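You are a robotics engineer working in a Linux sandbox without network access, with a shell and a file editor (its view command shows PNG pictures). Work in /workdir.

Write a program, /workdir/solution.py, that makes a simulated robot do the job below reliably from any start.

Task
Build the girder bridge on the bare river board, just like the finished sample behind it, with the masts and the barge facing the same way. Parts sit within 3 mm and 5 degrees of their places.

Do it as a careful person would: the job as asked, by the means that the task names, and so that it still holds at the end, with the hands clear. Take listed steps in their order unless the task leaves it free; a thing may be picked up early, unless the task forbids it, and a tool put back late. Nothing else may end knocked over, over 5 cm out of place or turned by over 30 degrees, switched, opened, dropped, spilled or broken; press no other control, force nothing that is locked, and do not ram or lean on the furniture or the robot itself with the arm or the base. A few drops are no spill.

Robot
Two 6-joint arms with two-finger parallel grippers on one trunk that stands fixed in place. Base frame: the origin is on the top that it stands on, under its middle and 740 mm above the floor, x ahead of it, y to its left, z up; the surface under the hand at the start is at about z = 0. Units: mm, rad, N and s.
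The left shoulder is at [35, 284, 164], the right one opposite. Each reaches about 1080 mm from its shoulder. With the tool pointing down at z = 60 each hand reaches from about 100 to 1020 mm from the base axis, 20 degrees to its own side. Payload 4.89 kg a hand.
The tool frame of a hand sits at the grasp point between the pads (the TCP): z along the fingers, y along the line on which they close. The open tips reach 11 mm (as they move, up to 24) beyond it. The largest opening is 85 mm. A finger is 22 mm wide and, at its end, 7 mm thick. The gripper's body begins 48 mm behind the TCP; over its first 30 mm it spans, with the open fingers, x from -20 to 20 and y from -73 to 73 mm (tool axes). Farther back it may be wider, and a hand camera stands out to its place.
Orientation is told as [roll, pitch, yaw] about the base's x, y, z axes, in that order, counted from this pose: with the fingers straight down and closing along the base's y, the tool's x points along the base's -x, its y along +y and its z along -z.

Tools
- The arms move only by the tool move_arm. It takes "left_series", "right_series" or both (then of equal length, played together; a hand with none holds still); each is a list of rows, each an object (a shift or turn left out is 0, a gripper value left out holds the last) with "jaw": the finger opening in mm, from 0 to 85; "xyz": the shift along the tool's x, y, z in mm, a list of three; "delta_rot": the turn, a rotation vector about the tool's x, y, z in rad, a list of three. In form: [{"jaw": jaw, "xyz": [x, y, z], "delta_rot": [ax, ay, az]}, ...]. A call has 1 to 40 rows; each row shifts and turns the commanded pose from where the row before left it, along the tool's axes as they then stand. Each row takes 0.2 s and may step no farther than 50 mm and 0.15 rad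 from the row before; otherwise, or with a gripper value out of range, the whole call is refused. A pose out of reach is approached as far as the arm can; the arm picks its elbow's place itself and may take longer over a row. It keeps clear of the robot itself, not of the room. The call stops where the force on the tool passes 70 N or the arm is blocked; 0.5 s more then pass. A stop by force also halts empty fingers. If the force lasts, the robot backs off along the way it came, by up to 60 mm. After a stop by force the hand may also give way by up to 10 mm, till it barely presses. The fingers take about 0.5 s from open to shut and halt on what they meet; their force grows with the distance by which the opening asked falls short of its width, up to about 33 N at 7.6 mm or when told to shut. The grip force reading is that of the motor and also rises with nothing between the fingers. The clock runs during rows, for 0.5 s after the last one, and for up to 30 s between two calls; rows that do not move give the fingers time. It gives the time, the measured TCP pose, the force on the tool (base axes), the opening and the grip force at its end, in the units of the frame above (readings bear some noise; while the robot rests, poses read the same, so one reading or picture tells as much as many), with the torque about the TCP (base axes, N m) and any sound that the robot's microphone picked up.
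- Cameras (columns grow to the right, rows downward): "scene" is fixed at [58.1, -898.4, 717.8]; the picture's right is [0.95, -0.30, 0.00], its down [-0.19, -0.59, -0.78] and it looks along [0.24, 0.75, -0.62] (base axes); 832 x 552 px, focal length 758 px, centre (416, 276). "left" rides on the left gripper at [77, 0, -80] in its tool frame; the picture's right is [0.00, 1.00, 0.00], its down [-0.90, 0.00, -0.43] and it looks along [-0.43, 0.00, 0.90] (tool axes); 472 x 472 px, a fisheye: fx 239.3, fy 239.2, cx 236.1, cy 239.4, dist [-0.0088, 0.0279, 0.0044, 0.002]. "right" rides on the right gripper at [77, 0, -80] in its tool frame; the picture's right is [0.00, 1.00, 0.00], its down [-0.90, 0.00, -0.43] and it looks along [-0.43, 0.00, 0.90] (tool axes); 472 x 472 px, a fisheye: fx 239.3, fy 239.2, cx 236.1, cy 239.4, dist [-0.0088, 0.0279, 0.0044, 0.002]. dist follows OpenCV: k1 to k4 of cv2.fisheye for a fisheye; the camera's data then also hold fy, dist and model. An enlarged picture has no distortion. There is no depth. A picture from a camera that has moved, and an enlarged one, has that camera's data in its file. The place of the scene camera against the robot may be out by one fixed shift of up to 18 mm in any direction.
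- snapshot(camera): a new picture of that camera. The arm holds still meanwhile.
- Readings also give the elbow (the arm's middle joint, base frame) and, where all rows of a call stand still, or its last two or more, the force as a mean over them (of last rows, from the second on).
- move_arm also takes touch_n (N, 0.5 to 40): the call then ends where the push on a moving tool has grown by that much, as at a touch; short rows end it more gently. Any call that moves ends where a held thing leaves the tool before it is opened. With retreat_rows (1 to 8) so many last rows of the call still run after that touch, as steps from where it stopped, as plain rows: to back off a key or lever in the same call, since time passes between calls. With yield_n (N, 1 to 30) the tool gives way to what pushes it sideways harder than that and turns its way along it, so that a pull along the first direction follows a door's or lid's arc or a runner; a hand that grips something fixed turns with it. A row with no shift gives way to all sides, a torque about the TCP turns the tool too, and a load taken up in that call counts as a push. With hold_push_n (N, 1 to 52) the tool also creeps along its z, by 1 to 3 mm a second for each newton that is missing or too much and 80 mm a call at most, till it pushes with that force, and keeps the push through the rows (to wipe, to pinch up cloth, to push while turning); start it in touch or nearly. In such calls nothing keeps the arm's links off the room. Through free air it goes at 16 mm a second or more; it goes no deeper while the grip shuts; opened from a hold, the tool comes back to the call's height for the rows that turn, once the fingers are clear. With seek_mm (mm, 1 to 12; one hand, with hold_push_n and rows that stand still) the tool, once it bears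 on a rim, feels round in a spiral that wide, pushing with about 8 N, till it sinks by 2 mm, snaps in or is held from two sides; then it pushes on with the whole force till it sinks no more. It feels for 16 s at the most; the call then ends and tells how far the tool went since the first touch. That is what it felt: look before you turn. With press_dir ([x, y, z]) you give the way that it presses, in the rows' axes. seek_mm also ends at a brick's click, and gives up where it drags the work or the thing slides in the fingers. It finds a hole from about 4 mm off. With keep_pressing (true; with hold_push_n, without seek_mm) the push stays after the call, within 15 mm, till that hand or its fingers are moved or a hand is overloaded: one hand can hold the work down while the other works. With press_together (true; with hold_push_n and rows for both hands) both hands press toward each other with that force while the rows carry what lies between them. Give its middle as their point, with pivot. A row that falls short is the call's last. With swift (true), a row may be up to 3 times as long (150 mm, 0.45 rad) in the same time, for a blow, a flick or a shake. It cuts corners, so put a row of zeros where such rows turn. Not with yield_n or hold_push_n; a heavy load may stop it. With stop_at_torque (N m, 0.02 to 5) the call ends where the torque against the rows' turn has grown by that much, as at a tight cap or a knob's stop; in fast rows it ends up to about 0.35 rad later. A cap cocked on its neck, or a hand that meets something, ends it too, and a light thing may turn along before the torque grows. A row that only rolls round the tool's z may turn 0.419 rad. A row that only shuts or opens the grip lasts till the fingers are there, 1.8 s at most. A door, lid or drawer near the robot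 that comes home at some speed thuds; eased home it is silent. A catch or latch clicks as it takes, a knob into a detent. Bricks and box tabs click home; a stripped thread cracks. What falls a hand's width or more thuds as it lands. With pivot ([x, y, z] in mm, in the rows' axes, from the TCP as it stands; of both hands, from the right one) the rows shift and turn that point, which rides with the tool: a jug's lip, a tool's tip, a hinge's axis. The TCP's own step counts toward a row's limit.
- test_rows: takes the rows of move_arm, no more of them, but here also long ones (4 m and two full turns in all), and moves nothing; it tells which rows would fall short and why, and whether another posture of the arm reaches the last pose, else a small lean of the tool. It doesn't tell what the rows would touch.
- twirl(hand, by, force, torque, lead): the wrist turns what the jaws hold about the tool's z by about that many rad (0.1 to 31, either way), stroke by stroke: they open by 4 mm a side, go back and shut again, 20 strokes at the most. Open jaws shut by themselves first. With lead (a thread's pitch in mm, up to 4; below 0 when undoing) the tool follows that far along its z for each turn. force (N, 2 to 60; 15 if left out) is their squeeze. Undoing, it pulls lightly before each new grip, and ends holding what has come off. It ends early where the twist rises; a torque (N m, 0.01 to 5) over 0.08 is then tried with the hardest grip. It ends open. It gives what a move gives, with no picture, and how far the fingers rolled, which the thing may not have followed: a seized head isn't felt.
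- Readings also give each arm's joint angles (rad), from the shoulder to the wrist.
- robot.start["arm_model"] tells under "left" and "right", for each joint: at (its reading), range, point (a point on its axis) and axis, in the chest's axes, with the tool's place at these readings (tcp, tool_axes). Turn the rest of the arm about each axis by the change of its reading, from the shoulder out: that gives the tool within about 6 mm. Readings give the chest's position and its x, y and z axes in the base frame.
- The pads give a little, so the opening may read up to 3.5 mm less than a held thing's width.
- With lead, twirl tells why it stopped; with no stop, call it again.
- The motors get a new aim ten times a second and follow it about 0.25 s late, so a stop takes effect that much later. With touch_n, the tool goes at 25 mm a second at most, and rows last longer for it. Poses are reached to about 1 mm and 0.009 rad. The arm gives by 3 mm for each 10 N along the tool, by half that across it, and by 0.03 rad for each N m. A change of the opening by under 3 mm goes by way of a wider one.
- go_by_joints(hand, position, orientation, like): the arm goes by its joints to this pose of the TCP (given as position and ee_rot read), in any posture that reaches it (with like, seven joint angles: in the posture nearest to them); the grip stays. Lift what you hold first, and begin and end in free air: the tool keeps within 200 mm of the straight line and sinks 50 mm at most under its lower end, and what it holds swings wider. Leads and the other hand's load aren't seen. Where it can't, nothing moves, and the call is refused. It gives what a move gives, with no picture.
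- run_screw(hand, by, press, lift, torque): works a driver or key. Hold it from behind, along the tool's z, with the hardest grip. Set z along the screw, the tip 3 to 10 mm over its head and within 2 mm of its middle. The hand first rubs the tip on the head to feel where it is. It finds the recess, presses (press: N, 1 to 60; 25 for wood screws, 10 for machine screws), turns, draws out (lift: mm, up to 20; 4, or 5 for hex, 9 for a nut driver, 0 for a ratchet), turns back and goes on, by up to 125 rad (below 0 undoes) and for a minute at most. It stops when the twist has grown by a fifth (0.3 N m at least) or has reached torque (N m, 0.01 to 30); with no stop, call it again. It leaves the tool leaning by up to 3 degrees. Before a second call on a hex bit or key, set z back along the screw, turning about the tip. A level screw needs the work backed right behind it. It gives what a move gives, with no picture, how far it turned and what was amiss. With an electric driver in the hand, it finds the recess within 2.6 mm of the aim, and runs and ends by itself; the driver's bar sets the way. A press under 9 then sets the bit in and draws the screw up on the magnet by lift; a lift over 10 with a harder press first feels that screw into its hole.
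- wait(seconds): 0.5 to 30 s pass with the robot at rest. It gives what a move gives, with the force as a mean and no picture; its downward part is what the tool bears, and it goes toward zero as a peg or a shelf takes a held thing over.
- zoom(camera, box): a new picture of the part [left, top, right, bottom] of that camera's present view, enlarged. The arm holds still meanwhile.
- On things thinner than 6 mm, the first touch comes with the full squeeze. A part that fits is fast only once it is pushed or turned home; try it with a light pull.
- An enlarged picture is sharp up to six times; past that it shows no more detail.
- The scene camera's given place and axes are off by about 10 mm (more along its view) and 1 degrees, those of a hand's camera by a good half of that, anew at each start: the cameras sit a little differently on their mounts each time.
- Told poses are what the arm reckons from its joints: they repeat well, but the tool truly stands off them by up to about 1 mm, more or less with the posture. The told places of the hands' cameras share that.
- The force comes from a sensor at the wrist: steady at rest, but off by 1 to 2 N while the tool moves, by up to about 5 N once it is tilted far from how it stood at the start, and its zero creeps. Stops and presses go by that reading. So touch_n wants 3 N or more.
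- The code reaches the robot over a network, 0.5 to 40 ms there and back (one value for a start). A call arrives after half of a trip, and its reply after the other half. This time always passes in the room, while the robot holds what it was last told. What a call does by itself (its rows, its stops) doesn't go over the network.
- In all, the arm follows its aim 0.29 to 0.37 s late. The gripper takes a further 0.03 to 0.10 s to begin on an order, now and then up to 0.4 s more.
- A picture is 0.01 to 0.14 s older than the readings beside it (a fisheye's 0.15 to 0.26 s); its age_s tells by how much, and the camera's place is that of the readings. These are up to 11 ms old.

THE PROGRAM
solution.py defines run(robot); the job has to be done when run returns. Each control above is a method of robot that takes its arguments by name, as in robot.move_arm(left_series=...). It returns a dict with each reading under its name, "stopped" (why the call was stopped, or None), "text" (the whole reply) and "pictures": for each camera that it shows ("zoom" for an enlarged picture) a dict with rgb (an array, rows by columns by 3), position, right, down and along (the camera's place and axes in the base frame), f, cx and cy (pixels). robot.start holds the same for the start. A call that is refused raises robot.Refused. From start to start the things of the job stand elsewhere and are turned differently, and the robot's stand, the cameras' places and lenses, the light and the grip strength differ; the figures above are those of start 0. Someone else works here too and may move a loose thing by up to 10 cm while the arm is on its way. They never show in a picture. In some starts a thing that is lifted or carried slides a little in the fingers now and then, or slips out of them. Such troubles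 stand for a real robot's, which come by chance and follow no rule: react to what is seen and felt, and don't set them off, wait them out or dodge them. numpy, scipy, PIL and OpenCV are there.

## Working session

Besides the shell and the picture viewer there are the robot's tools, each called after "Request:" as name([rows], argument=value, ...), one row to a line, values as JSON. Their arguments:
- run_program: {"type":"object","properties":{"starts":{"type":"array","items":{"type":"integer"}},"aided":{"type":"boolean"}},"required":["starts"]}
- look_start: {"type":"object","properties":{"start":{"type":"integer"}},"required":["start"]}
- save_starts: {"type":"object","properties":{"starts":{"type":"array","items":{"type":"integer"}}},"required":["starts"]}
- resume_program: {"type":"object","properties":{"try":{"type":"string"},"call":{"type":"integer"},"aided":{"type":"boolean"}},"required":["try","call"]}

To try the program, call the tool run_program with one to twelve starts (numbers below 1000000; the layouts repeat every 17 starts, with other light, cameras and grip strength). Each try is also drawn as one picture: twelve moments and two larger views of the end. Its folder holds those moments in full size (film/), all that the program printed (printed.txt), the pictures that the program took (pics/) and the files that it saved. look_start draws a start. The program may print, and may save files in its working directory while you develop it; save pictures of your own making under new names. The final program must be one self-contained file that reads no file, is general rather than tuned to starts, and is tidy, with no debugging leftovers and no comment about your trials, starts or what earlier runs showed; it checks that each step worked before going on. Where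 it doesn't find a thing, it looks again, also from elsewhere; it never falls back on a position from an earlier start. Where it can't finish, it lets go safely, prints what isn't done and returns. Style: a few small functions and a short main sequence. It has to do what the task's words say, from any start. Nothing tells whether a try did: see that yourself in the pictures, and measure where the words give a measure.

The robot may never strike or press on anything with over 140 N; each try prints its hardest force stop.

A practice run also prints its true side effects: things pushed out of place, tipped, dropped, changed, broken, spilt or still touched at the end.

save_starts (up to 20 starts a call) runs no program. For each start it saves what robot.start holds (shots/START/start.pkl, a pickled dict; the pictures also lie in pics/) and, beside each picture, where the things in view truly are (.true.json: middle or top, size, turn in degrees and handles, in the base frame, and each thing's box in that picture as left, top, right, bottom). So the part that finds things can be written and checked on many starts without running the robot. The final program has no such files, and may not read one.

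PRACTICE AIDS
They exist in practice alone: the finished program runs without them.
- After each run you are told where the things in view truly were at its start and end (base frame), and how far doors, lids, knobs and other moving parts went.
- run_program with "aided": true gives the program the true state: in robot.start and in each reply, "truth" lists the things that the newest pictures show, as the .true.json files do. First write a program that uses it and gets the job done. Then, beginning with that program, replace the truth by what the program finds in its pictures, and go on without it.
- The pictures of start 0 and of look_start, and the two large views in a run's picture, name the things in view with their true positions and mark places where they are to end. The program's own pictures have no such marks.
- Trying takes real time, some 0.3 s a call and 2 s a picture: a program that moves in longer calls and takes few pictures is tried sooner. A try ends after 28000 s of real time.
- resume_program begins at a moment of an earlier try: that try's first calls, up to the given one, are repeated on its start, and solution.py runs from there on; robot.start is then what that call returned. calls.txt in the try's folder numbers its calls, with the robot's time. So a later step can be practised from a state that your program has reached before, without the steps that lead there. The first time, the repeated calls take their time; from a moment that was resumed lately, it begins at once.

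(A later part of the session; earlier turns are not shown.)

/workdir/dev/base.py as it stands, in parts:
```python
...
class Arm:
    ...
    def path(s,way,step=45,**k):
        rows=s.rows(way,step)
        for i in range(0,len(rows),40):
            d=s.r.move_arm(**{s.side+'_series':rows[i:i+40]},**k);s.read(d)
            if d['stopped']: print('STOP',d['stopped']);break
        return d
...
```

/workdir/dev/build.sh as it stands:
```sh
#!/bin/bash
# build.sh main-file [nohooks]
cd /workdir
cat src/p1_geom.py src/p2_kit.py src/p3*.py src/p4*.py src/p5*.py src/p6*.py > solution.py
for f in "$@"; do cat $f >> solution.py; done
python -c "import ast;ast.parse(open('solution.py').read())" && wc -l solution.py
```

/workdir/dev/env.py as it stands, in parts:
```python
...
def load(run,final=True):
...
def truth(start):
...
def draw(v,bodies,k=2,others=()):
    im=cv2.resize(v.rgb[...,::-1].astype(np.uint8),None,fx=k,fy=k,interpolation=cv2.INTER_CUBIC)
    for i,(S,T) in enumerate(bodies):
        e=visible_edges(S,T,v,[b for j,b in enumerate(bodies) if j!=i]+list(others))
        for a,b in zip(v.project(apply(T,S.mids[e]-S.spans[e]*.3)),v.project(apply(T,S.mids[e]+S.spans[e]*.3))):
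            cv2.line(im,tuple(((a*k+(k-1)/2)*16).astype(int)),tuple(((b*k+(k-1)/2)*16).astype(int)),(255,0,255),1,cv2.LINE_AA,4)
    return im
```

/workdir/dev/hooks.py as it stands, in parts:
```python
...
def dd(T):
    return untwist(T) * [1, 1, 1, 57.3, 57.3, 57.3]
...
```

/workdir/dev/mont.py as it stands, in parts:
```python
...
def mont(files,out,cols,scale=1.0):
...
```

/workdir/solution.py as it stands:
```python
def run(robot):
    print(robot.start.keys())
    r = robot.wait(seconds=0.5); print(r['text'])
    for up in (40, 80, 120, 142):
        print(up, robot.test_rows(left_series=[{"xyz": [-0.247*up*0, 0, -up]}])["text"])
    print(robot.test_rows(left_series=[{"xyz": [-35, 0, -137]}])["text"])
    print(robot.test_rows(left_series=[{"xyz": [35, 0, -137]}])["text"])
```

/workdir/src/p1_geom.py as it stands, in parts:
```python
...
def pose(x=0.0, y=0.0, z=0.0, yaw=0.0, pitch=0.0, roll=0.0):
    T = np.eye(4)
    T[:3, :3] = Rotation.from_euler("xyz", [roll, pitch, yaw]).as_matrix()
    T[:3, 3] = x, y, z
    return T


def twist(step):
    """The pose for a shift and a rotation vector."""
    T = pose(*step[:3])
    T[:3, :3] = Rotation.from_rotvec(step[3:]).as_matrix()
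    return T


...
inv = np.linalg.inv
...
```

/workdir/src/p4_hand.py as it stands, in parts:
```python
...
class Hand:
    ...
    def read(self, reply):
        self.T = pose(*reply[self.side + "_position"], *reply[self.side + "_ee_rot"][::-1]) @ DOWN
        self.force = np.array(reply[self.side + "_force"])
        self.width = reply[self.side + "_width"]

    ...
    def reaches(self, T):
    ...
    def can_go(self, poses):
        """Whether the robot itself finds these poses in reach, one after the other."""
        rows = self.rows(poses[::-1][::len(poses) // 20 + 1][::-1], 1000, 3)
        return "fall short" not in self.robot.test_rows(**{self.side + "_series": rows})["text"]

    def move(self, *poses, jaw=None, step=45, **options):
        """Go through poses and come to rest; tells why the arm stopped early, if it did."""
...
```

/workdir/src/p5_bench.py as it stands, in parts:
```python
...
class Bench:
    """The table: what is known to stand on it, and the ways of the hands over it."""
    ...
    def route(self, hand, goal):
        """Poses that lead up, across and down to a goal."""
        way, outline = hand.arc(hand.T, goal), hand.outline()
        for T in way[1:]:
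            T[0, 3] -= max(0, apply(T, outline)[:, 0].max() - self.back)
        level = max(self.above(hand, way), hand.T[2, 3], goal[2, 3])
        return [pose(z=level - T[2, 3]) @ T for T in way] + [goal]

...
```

View /workdir/start0/pics/000_scene.png

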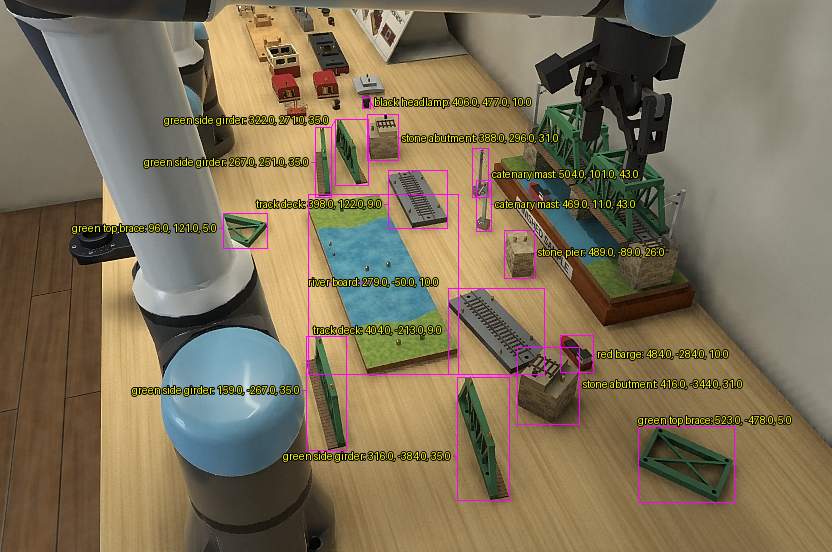

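```bash
cd /workdir; ls runs; ls runs/013* ; cat /tmp/plan.py; cat dev/mont.py; python - <<'E'
import sys; sys.path.insert(0,'dev')
from env import *
for s in range(17):
    P=truth(s); b=[p for p in P if p.kind is BOARD][0]
    print(s,'board',b.T[:2,3].round(), ' '.join(f"{p.kind.name[:3]}({p.T[0,3]-b.T[0,3]:.0f},{p.T[1,3]-b.T[1,3]:.0f})" for p in P if p is not b))
E
```

```text
002_start1
003_start0
004_start0
005_start0
006_start0
007_start0
008_start0
008_start6
009_start19
009_start23
009_start24
009_start25
009_start27
009_start31
010_start0
011_start0
012_start0
013_start0
013_start1
013_start2
013_start3
013_start4
013_start5
014_start4
runs/013_start0:
calls.txt
film
film.png
mounts.pkl
pics
printed.txt
solution.py
views.pkl

runs/013_start1:
calls.txt
film
film.png
mounts.pkl
pics
printed.txt
solution.py
views.pkl

runs/013_start2:
calls.txt
film
film.png
mounts.pkl
pics
printed.txt
solution.py
views.pkl

runs/013_start3:
calls.txt
film
film.png
mounts.pkl
pics
printed.txt
solution.py
views.pkl

runs/013_start4:
calls.txt
film
film.png
mounts.pkl
pics
printed.txt
solution.py
views.pkl

runs/013_start5:
calls.txt
film
film.png
mounts.pkl
pics
printed.txt
solution.py
views.pkl
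exec(open('/workdir/dev/env.py').read())
class R: pass
for s in range(17):
    r=R();r.start=pickle.load(open(f'/workdir/shots/{s}/start.pkl','rb'))
    b=Bench(r);P=truth(s);b.board.T=[p for p in P if p.kind is BOARD][0].T;b.loose=[p for p in P if p.kind is not BOARD]
    b.sample.T=b.board.T@pose(0,335);b.back=corners(b.sample,0)[:,0].max()-5
    out=[];t=time.time()
    for pl in b.places:
        goal=b.board.T@pl.seat
        g=choose_grip(b,[p for p in b.loose if p.kind is pl.kind],b.hands,goal)
        if g is None:
            out.append(pl.kind.name[:3]+':NONE');b.loose.remove([p for p in b.loose if p.kind is pl.kind][0])
        else:
            rl=clearances(b,g.part)
            out.append(f"{pl.kind.name[:3]}:{g.hand.side[0]}{g.cost:.0f}/{hindrance(b,rl,g,g.part.T)}/{min(hindrance(b,rl,g,goal@pose(yaw=y)) for y in pl.kind.yaws)}".replace('0/0/0',''));b.active=g.hand;b.loose.remove(g.part)
        pl.T=goal
    print(s,' '.join(out),round(time.time()-t))
import sys,cv2,numpy as np
def mont(files,out,cols,scale=1.0):
    ims=[cv2.imread(f) if isinstance(f,str) else f for f in files]
    ims=[cv2.resize(i,None,fx=scale,fy=scale,interpolation=cv2.INTER_AREA if scale<1 else cv2.INTER_CUBIC) for i in ims]
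    h=max(i.shape[0] for i in ims);w=max(i.shape[1] for i in ims)
    rows=(len(ims)+cols-1)//cols
    M=np.zeros((rows*h,cols*w,3),np.uint8)
    for k,i in enumerate(ims):
        M[k//cols*h:k//cols*h+i.shape[0],k%cols*w:k%cols*w+i.shape[1]]=i
    cv2.imwrite(out,M)
if __name__=='__main__':
    mont(sys.argv[4:],sys.argv[1],int(sys.argv[2]),float(sys.argv[3]))
0 board [279. -50.] mas(197,67) mas(225,160) gir(-114,-217) gir(-6,300) gir(31,-333) gir(37,321) bra(-183,171) bra(244,-428) bar(205,-236) abu(109,346) abu(137,-294) pie(210,-39) dec(119,172) dec(125,-163)
1 board [329.   0.] mas(204,163) mas(236,96) gir(-149,292) gir(-98,-290) gir(-17,346) gir(87,-279) bra(-1,-338) bra(132,342) bar(203,-133) abu(-175,-194) abu(283,237) pie(127,2) dec(121,175) dec(226,-301)
2 board [329.   0.] mas(114,265) mas(231,110) gir(-142,297) gir(-31,294) gir(-15,-291) gir(61,-315) bra(-211,-176) bra(76,452) bar(152,-187) abu(119,79) abu(135,-27) pie(-164,41) dec(196,-328) dec(258,282)
3 board [329.   0.] mas(201,59) mas(209,-18) gir(-134,203) gir(-109,-303) gir(-9,-303) gir(5,329) bra(81,311) bra(107,-402) bar(228,-82) abu(197,292) abu(240,-355) pie(142,5) dec(128,129) dec(130,-152)
4 board [ 329. -100.] mas(161,162) mas(194,118) gir(-106,253) gir(-13,-351) gir(2,290) gir(56,-293) bra(131,438) bra(153,-423) bar(214,-137) abu(162,36) abu(250,-222) pie(123,-253) dec(121,-90) dec(264,323)
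5 board [329.   0.] mas(197,200) mas(190,89) gir(-115,247) gir(-80,-304) gir(4,322) gir(77,-280) bra(79,-476) bra(148,410) bar(200,-98) abu(193,-410) abu(320,265) pie(221,-207) dec(111,150) dec(130,-79)
6 board [ 329. -500.] mas(154,193) mas(228,57) gir(-85,293) gir(-35,-305) gir(61,303) gir(78,-325) bra(141,424) bra(267,-336) bar(156,-178) abu(-188,-399) abu(-157,290) pie(178,331) dec(-156,-222) dec(142,67)
7 board [229.  50.] mas(127,188) mas(183,156) gir(-147,214) gir(-3,286) gir(39,-334) bra(172,442) bra(233,-372) bar(227,-107) abu(142,280) abu(144,-264) pie(235,285) dec(116,-121) dec(148,50) gir(-65,-317)
8 board [329.   0.] mas(157,54) mas(206,81) gir(-47,-323) gir(-43,296) gir(-7,-326) gir(27,317) bra(-214,-236) bra(253,384) bar(209,-89) abu(149,-377) abu(289,261) pie(226,4) dec(135,256) dec(138,-176)
9 board [329.   0.] mas(174,82) mas(221,-19) gir(-112,-309) gir(-31,313) gir(-4,-343) gir(66,282) bra(64,428) bra(103,-297) bar(219,-163) abu(136,12) abu(204,291) pie(-117,-8) dec(-143,170) dec(236,-289)
10 board [329. 100.] mas(100,112) mas(120,60) gir(-135,273) gir(-84,-345) gir(1,-286) gir(66,285) bra(-15,406) bra(148,-442) bar(179,-95) abu(-162,60) abu(156,-302) pie(-140,-10) dec(112,-170) dec(217,308)
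11 board [279.  50.] mas(127,220) mas(177,178) gir(-42,-343) gir(-25,281) gir(26,-292) gir(49,347) bra(-202,188) bra(-145,-270) bar(194,-91) abu(136,-245) abu(200,263) pie(241,-222) dec(117,-126) dec(127,63)
12 board [329.   0.] mas(218,195) mas(228,95) gir(-135,-227) gir(-72,292) gir(51,329) gir(64,-302) bra(217,-274) bra(222,415) bar(212,-157) abu(152,-2) abu(233,287) pie(136,251) dec(114,-128) dec(126,125)
13 board [ 329. -100.] mas(134,284) mas(232,32) gir(-125,297) gir(-46,-310) gir(-38,300) gir(39,-295) bra(185,448) bra(210,-317) bar(221,-155) abu(117,-310) abu(196,268) pie(208,-65) dec(114,-154) dec(128,104)
14 board [229.   0.] mas(152,30) mas(184,131) gir(-126,236) gir(-42,-309) gir(32,-305) gir(45,309) bra(80,-458) bra(144,384) bar(212,-150) abu(24,449) abu(138,-57) pie(121,149) dec(187,267) dec(220,-256)
15 board [329.   0.] mas(159,70) mas(212,142) gir(-34,-339) gir(-19,286) gir(48,332) gir(84,-291) bra(-140,290) bra(318,-288) bar(224,-109) abu(-195,-212) abu(-37,447) pie(208,-16) dec(138,-114) dec(179,341)
16 board [329.   0.] mas(125,150) mas(206,110) gir(-144,-320) gir(-8,332) gir(27,-358) gir(60,335) bra(133,-233) bra(212,449) bar(214,-19) abu(-114,349) abu(169,-448) pie(-153,162) dec(128,-61) dec(227,293)
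```

```bash
cd /workdir; grep -h -n "TROUBLE\|NOT DONE" runs/013_start*/printed.txt | cut -c1-170; echo; grep -n -B22 -A3 "does not go onto" runs/013_start5/printed.txt | cut -c1-150 | head -50; python - <<'E'
import pickle
s=pickle.load(open('shots/0/start.pkl','rb'))
print(s['arm_model']['left'])
E
```

```text
187:[122 1009s] TROUBLE the right arm stopped: stopped in row 27 (right hand): the held thing left the tool; the commanded pose is now the measured one
236:[155 1298s] TROUBLE the left arm stopped: stopped in row 14 (left hand): the held thing left the tool; the commanded pose is now the measured one
256:[176 1441s] TROUBLE there is no mast that can be brought to its place
260:[190 1520s] TROUBLE there is no mast that can be brought to its place
269:NOT DONE ['mast']
66:[73 543s] TROUBLE the barge is no longer there
260:NOT DONE []
127:[96 716s] TROUBLE the part in the hand is lost or meets nothing
66:[73 545s] TROUBLE the barge is no longer there
81:[87 611s] TROUBLE there is no barge that can be brought to its place
95:[101 674s] TROUBLE there is no barge that can be brought to its place
129:[126 819s] TROUBLE the deck is no longer there
204:[160 1182s] TROUBLE the girder does not go onto its pegs
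28:[53 430s] TROUBLE the right arm stopped: stopped in row 9 (right hand): the held thing left the tool; the commanded pose is now the measured one
119:[94 760s] TROUBLE the barge does not go onto its pegs

97-[94 700s]   load [ 0.01  1.07  0.28  0.04  0.07 -0.17] 0.91
98-[94 700s]   load [ 0.42  1.   -0.18 -0.01 -0.25 -0.14] 0.92
99-[94 700s]   bridge (329.2,0.7,-0.7,-89.7) 0.83
100-[94 700s]   remeasure river board (329.1,0.7,-0.9,-89.6) 0.77
101-[94 706s]   settled [ 0.62 -0.65 11.11 -0.36 -0.03  0.18] [0.3 0.1 0.1]
102-[94 709s]   down [ 0.37 -0.85  6.21 -0.36  0.08  0.18] [ 0.7 -0.2  1.5] True
103-[94 715s]   settled [-0.51  0.4  11.23  0.05  0.37  0.18] [0.4 0.1 0.4]
104-[94 717s]   down [0.18 0.68 6.22 0.05 0.37 0.18] [0.4 0.3 1.1] True
105-[94 722s]   settled [-0.27  0.51 11.11  0.27 -0.03 -0.29] [0.1 0.4 0.5]
106-[94 724s]   down [-0.48  0.41  6.41  0.27 -0.03 -0.29] [0.8 0.3 1.2] True
107-[94 727s]   settled [ 0.24  0.24 11.09 -0.13 -0.32  0.18] [0.4 0.3 0.5]
108-[94 730s]   down [ 0.23  0.13  6.29 -0.13 -0.32  0.18] [ 0.2 -0.1  0.4] True
109-[94 732s]   settled [ 0.14  0.08 11.01  0.27 -0.09  0.18] [-0.2  0.1  0.2]
110-[94 735s]   down [ 0.31  0.27  6.11  0.27 -0.03  0.18] [0.6 0.1 1.2] True
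111-[94 741s]   settled [ 0.08 -0.15 10.31 -0.07  0.08 -0.16] [0.1 0.4 0.3]
112-[94 743s]   down [ 0.07 -0.15  6.21 -0.07  0.08 -0.16] [0.4 0.3 1.3] True
113-[94 747s]   settled [-0.01 -0.2  11.42 -0.07  0.08 -0.16] [0.3 0.3 0.6]
114-[94 749s]   down [ 0.18 -0.01  6.52 -0.07  0.08 -0.16] [0.9 0.1 1.3] True
115-[94 751s]   settled [ 0.11 -0.43 11.22 -0.01  0.08  0.3 ] [0.3 0.3 0.4]
116-[94 753s]   down [ 0.2  -0.84  6.42 -0.01  0.08  0.3 ] [0.6 0.2 1.4] True
117-[94 756s]   settled [ 0.14 -0.15 10.9   0.16 -0.15  0.01] [0.3 0.1 0. ]
118-[94 759s]   down [ 0.34  0.15  6.1   0.16 -0.15  0.01] [0.4 0.4 1.6] True
119:[94 760s] TROUBLE the barge does not go onto its pegs
120-[94 760s]   free True [281.8  66.6  44.1] 58.9
121-still holding
{'at': [0.18326, 0.17558, 0.0, 1.51896, 1.69402, 1.57062, 0.18326], 'range': [[-2.96706, 2.96706], [-1.65806, 1.95477], [0.0, 0.0], [0.03491, 2.86234], [-1.15192, 4.76475], [-2.96706, 2.96706], [-3.05433, 3.05433]], 'point': [[60.0, 420.0, 0.0], [34.8, 284.3, 0.0], [34.8, 284.3, 0.0], [131.7, 399.6, 418.5], [514.2, 328.7, 370.1], [491.0, 203.8, 370.1], [589.3, 185.6, 270.1]], 'axis': [[0.0, 0.0, -1.0], [0.1823, 0.9832, 0.0], [0.0, 0.0, 0.0], [0.1823, 0.9832, 0.0], [-0.1823, -0.9832, 0.0], [0.9832, -0.1823, -0.0005], [0.0005, 0.0, 1.0]], 'slides': [False, False, False, False, False, False, False], 'tcp': [589.2, 185.6, 128.0], 'tool_axes': [[-1.0, 0.0, 0.0005], [0.0, 1.0, 0.0], [-0.0005, 0.0, -1.0]]}
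```

```bash
cd /workdir; sed -n 86,98p runs/013_start5/printed.txt | cut -c1-150; cat > /tmp/v5.py <<'E'
exec(open('/workdir/dev/env.py').read())
V,H=load('013_start5')
print([v.who for v in V[-7:]])
ims=[]
for v in V[-4:]:
    b=[(BOARD.shape,pose(329.1,0.7,-0.8,np.radians(-89.65)))]
    if len(v.blocking)>1: b.append((BARGE.shape,v.tool@twist(np.array([0,1.07,.28,0,0,0]))@inv(v.tool)@v.blocking[1][1]))
    ims.append(draw(v,b,2 if v.rgb.shape[0]<500 else 1))
print([i.shape for i in ims])
mont(ims[-2:],'/tmp/a.png',2,0.8)
E
python /tmp/v5.py
```

```text
[87 655s]   settled [-0.03  0.29 10.86  0.19  0.22  0.  ] [ 0.1  0.3 -0.9]
[87 659s]   down [ 0.    0.2   0.16 -0.04  0.16  0.  ] [-0.3  0.4  1. ] True
[88 663s]   remeasure abutment (334.3,160.1,12.1,90.3) 0.89
[88 663s]   placed [-0.13  0.07  0.46 -0.01 -0.01  0.13]
[88 663s] barge left (530.0,-97.7,0.1,-97.1) cost 2
[92 682s]   found (528.9,-97.3,-0.1,-96.3)
[93 685s]   remeasure barge (528.6,-97.0,0.2,-96.4) 0.98
[93 685s]   remeasure barge (528.8,-97.1,-0.1,-96.4) 0.81
[93 691s]   grip [ 0.13  0.04 -0.02  0.23  0.01  0.02] 58.9 [0.4 0.5 0.5]
[93 691s]   bridge (329.2,0.5,-0.6,-89.7) 0.8
[93 691s]   remeasure river board (329.2,0.7,-0.8,-89.6) 0.75
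[94 700s]   load [ 0.01  1.07  0.28  0.04  0.07 -0.17] 0.91
[94 700s]   load [ 0.42  1.   -0.18 -0.01 -0.25 -0.14] 0.92
['look_at', 'look_at', 'look_at', 'look_at', 'look_at', 'pick', 'carry']
[(944, 944, 3), (944, 944, 3), (944, 944, 3), (944, 944, 3)]
```

View /tmp/a.png

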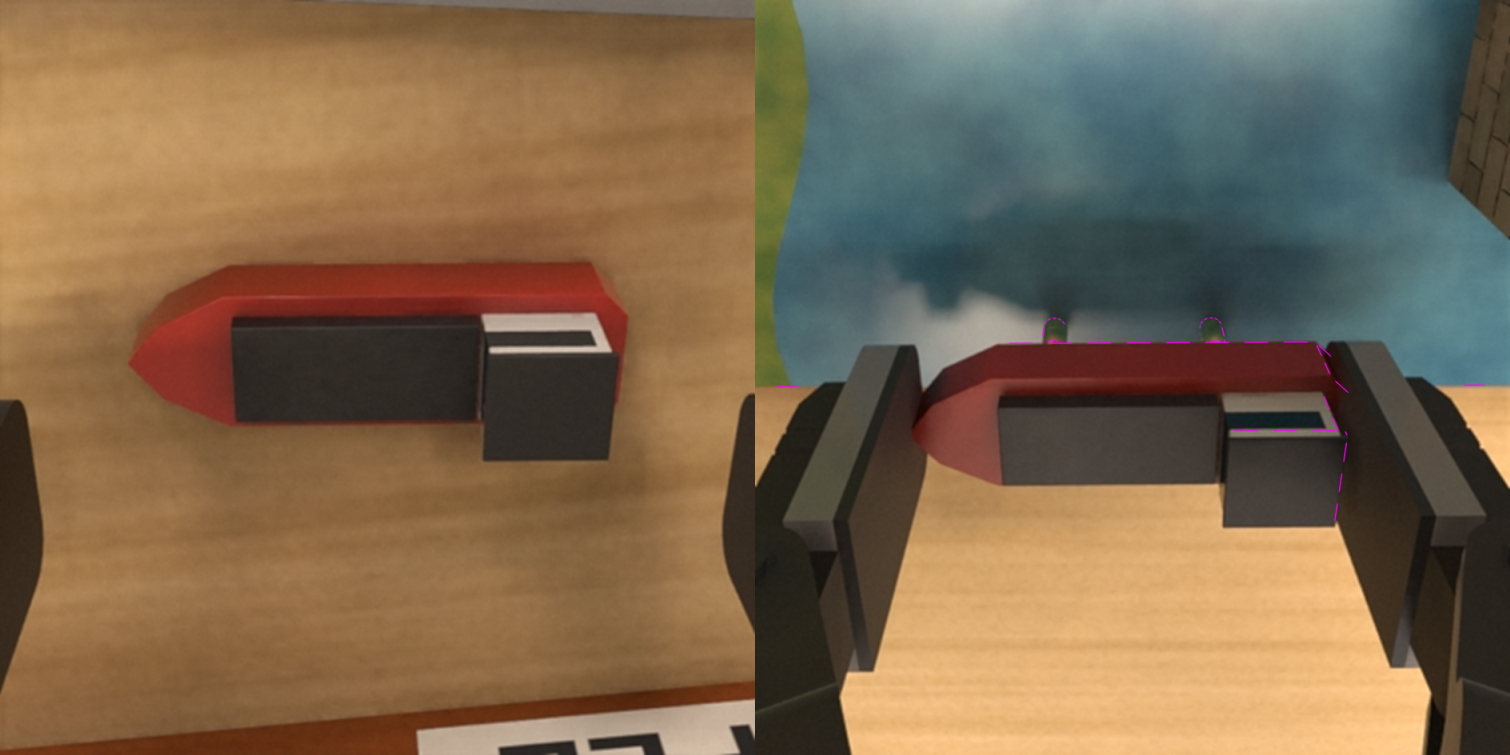

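```bash
cd /workdir; cat > /tmp/t_meet.py <<'E'

def run(robot):
    bench = Bench(robot)
    L, R = bench.hands
    def rest(h, r): return pose(*h.base[:2], 400, 2.65 * h.outward) @ pose(r, 0, 0, 0.3 * h.outward) @ DOWN
    for h in (L, R):
        print(h.side, h.move(*bench.route(h, rest(h, 400))))
        print(h.move(rest(h, 620)))
        r = robot.wait(seconds=0.5); print(r[h.side + '_elbow'], r[h.side + '_joint angles'])
        robot.snapshot(camera=h.side)
        h.move(rest(h, 400))
    def tool(h, x, lean, cam, back=0, dy=0):
        return pose(400 + x, dy, 330, 0, 0, -lean * h.outward) @ pose(yaw=cam) @ DOWN @ pose(z=-back)
    for lean, camL, camR, xl, xr, wl, wr in ((0.785, np.pi, 0, 0, 0, 0, 0), (0.785, 0, np.pi, -25, 25, 70, 19), (0.785, -1.57, np.pi, 0, 0, 60, 40), (1.4, -1.57, 1.57, -25, 25, 70, 70)):
        if not wl: continue
        a, b = tool(L, xl, lean, camL, 12), tool(R, xr, lean, camR, 12)
        print('case', lean, L.reaches(a), R.reaches(b))
        print(L.move(*L.arc(L.T, a @ pose(z=-150)), jaw=wl), R.move(*R.arc(R.T, b @ pose(z=-150)), jaw=wr))
        print(L.move(a), R.can_go([b]), R.move(b, step=10, touch_n=8), dd(inv(b) @ R.T), R.force)
        robot.snapshot(camera='scene'); robot.snapshot(camera='right')
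        R.move(b @ pose(z=-150)); L.move(a @ pose(z=-150))
E
dev/build.sh /tmp/t_meet.py dev/hooks.py
```

```text
1212 solution.py
```

Request:
run_program(starts=[0])

```text
start 0: the program ran to its end; ended at 118 s after 41 calls; force stops 0; side effects: none; picture: runs/015_start0/film.png
truly, at the start (base frame, mm): stone pier middle [489.0, -89.0, 26.0], turned 169.0 degrees; red barge middle [484.0, -284.0, 10.0], turned 96.0 degrees; stone abutment middle [416.0, -344.0, 31.0], turned 125.0 degrees; track deck middle [404.0, -213.0, 9.0], turned -78.0 degrees; green top brace middle [523.0, -478.0, 5.0], turned 129.0 degrees; catenary mast middle [469.0, 11.0, 43.0], turned -46.0 degrees; green side girder middle [159.0, -267.0, 35.0], turned -91.0 degrees; green side girder middle [316.0, -384.0, 35.0], turned 84.0 degrees; stone abutment middle [388.0, 296.0, 31.0], turned -8.0 degrees; track deck middle [398.0, 122.0, 9.0], turned -91.0 degrees; green top brace middle [96.0, 121.0, 5.0], turned -37.0 degrees; catenary mast middle [504.0, 101.0, 43.0], turned 1.0 degrees; green side girder middle [267.0, 251.0, 35.0], turned -99.0 degrees; green side girder middle [322.0, 271.0, 35.0], turned 91.0 degrees; river board middle [279.0, -50.0, 10.0], turned -90.0 degrees; black headlamp middle [406.0, 477.0, 10.0], turned 160.0 degrees
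truly, at the end (base frame, mm): stone pier middle [489.0, -89.0, 26.0], turned 169.0 degrees; red barge middle [484.0, -284.0, 10.0], turned 96.0 degrees; stone abutment middle [416.0, -344.0, 31.0], turned 125.0 degrees; track deck middle [404.0, -213.0, 9.0], turned -78.0 degrees; green top brace middle [523.0, -478.0, 5.0], turned 129.0 degrees; catenary mast middle [469.0, 11.0, 43.0], turned -46.0 degrees; green side girder middle [159.0, -267.0, 35.0], turned -91.0 degrees; green side girder middle [316.0, -384.0, 35.0], turned 84.0 degrees; stone abutment middle [388.0, 296.0, 31.0], turned -8.0 degrees; track deck middle [398.0, 122.0, 9.0], turned -91.0 degrees; green top brace middle [96.0, 121.0, 5.0], turned -37.0 degrees; catenary mast middle [504.0, 101.0, 43.0], turned 1.0 degrees; green side girder middle [267.0, 251.0, 35.0], turned -99.0 degrees; green side girder middle [322.0, 271.0, 35.0], turned 91.0 degrees; river board middle [279.0, -50.0, 10.0], turned -90.0 degrees
left None
None
[-51.9, 459.0, 571.9] [-2.866, 0.281, 0.0, 1.112, 1.4, 1.574, 0.082]
right None
None
[-53.0, -459.0, 572.1] [-2.868, 0.284, 0.0, 1.105, 1.391, 1.574, 0.086]
case 0.785 True True
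None None
None True None [ 0.1  -0.99 -0.3   0.23 -0.23  0.1 ] [-2.7 -1.4 -2.2]
case 0.785 True True
None None
None True None [ 0.6   1.07  0.9  -0.29  0.35 -0.06] [-2.  -1.5 -2.2]
case 1.4 True True
None None
None True None [-0.08  1.4   0.11 -0.13 -0.29 -0.  ] [-2.7 -1.7 -4.8]
```

```bash
cd /workdir; ls runs/015_start0/pics/*.png; cat runs/015_start0/log.txt 2>/dev/null | head; python dev/mont.py /tmp/a.png 3 0.62 $(ls runs/015_start0/pics/*.png | grep -v 000_)
```

```text
runs/015_start0/pics/000_left.png
runs/015_start0/pics/000_right.png
runs/015_start0/pics/000_scene.png
runs/015_start0/pics/007_left.png
runs/015_start0/pics/015_right.png
runs/015_start0/pics/029_scene.png
runs/015_start0/pics/030_right.png
runs/015_start0/pics/040_scene.png
runs/015_start0/pics/041_right.png
runs/015_start0/pics/052_scene.png
runs/015_start0/pics/053_right.png
```

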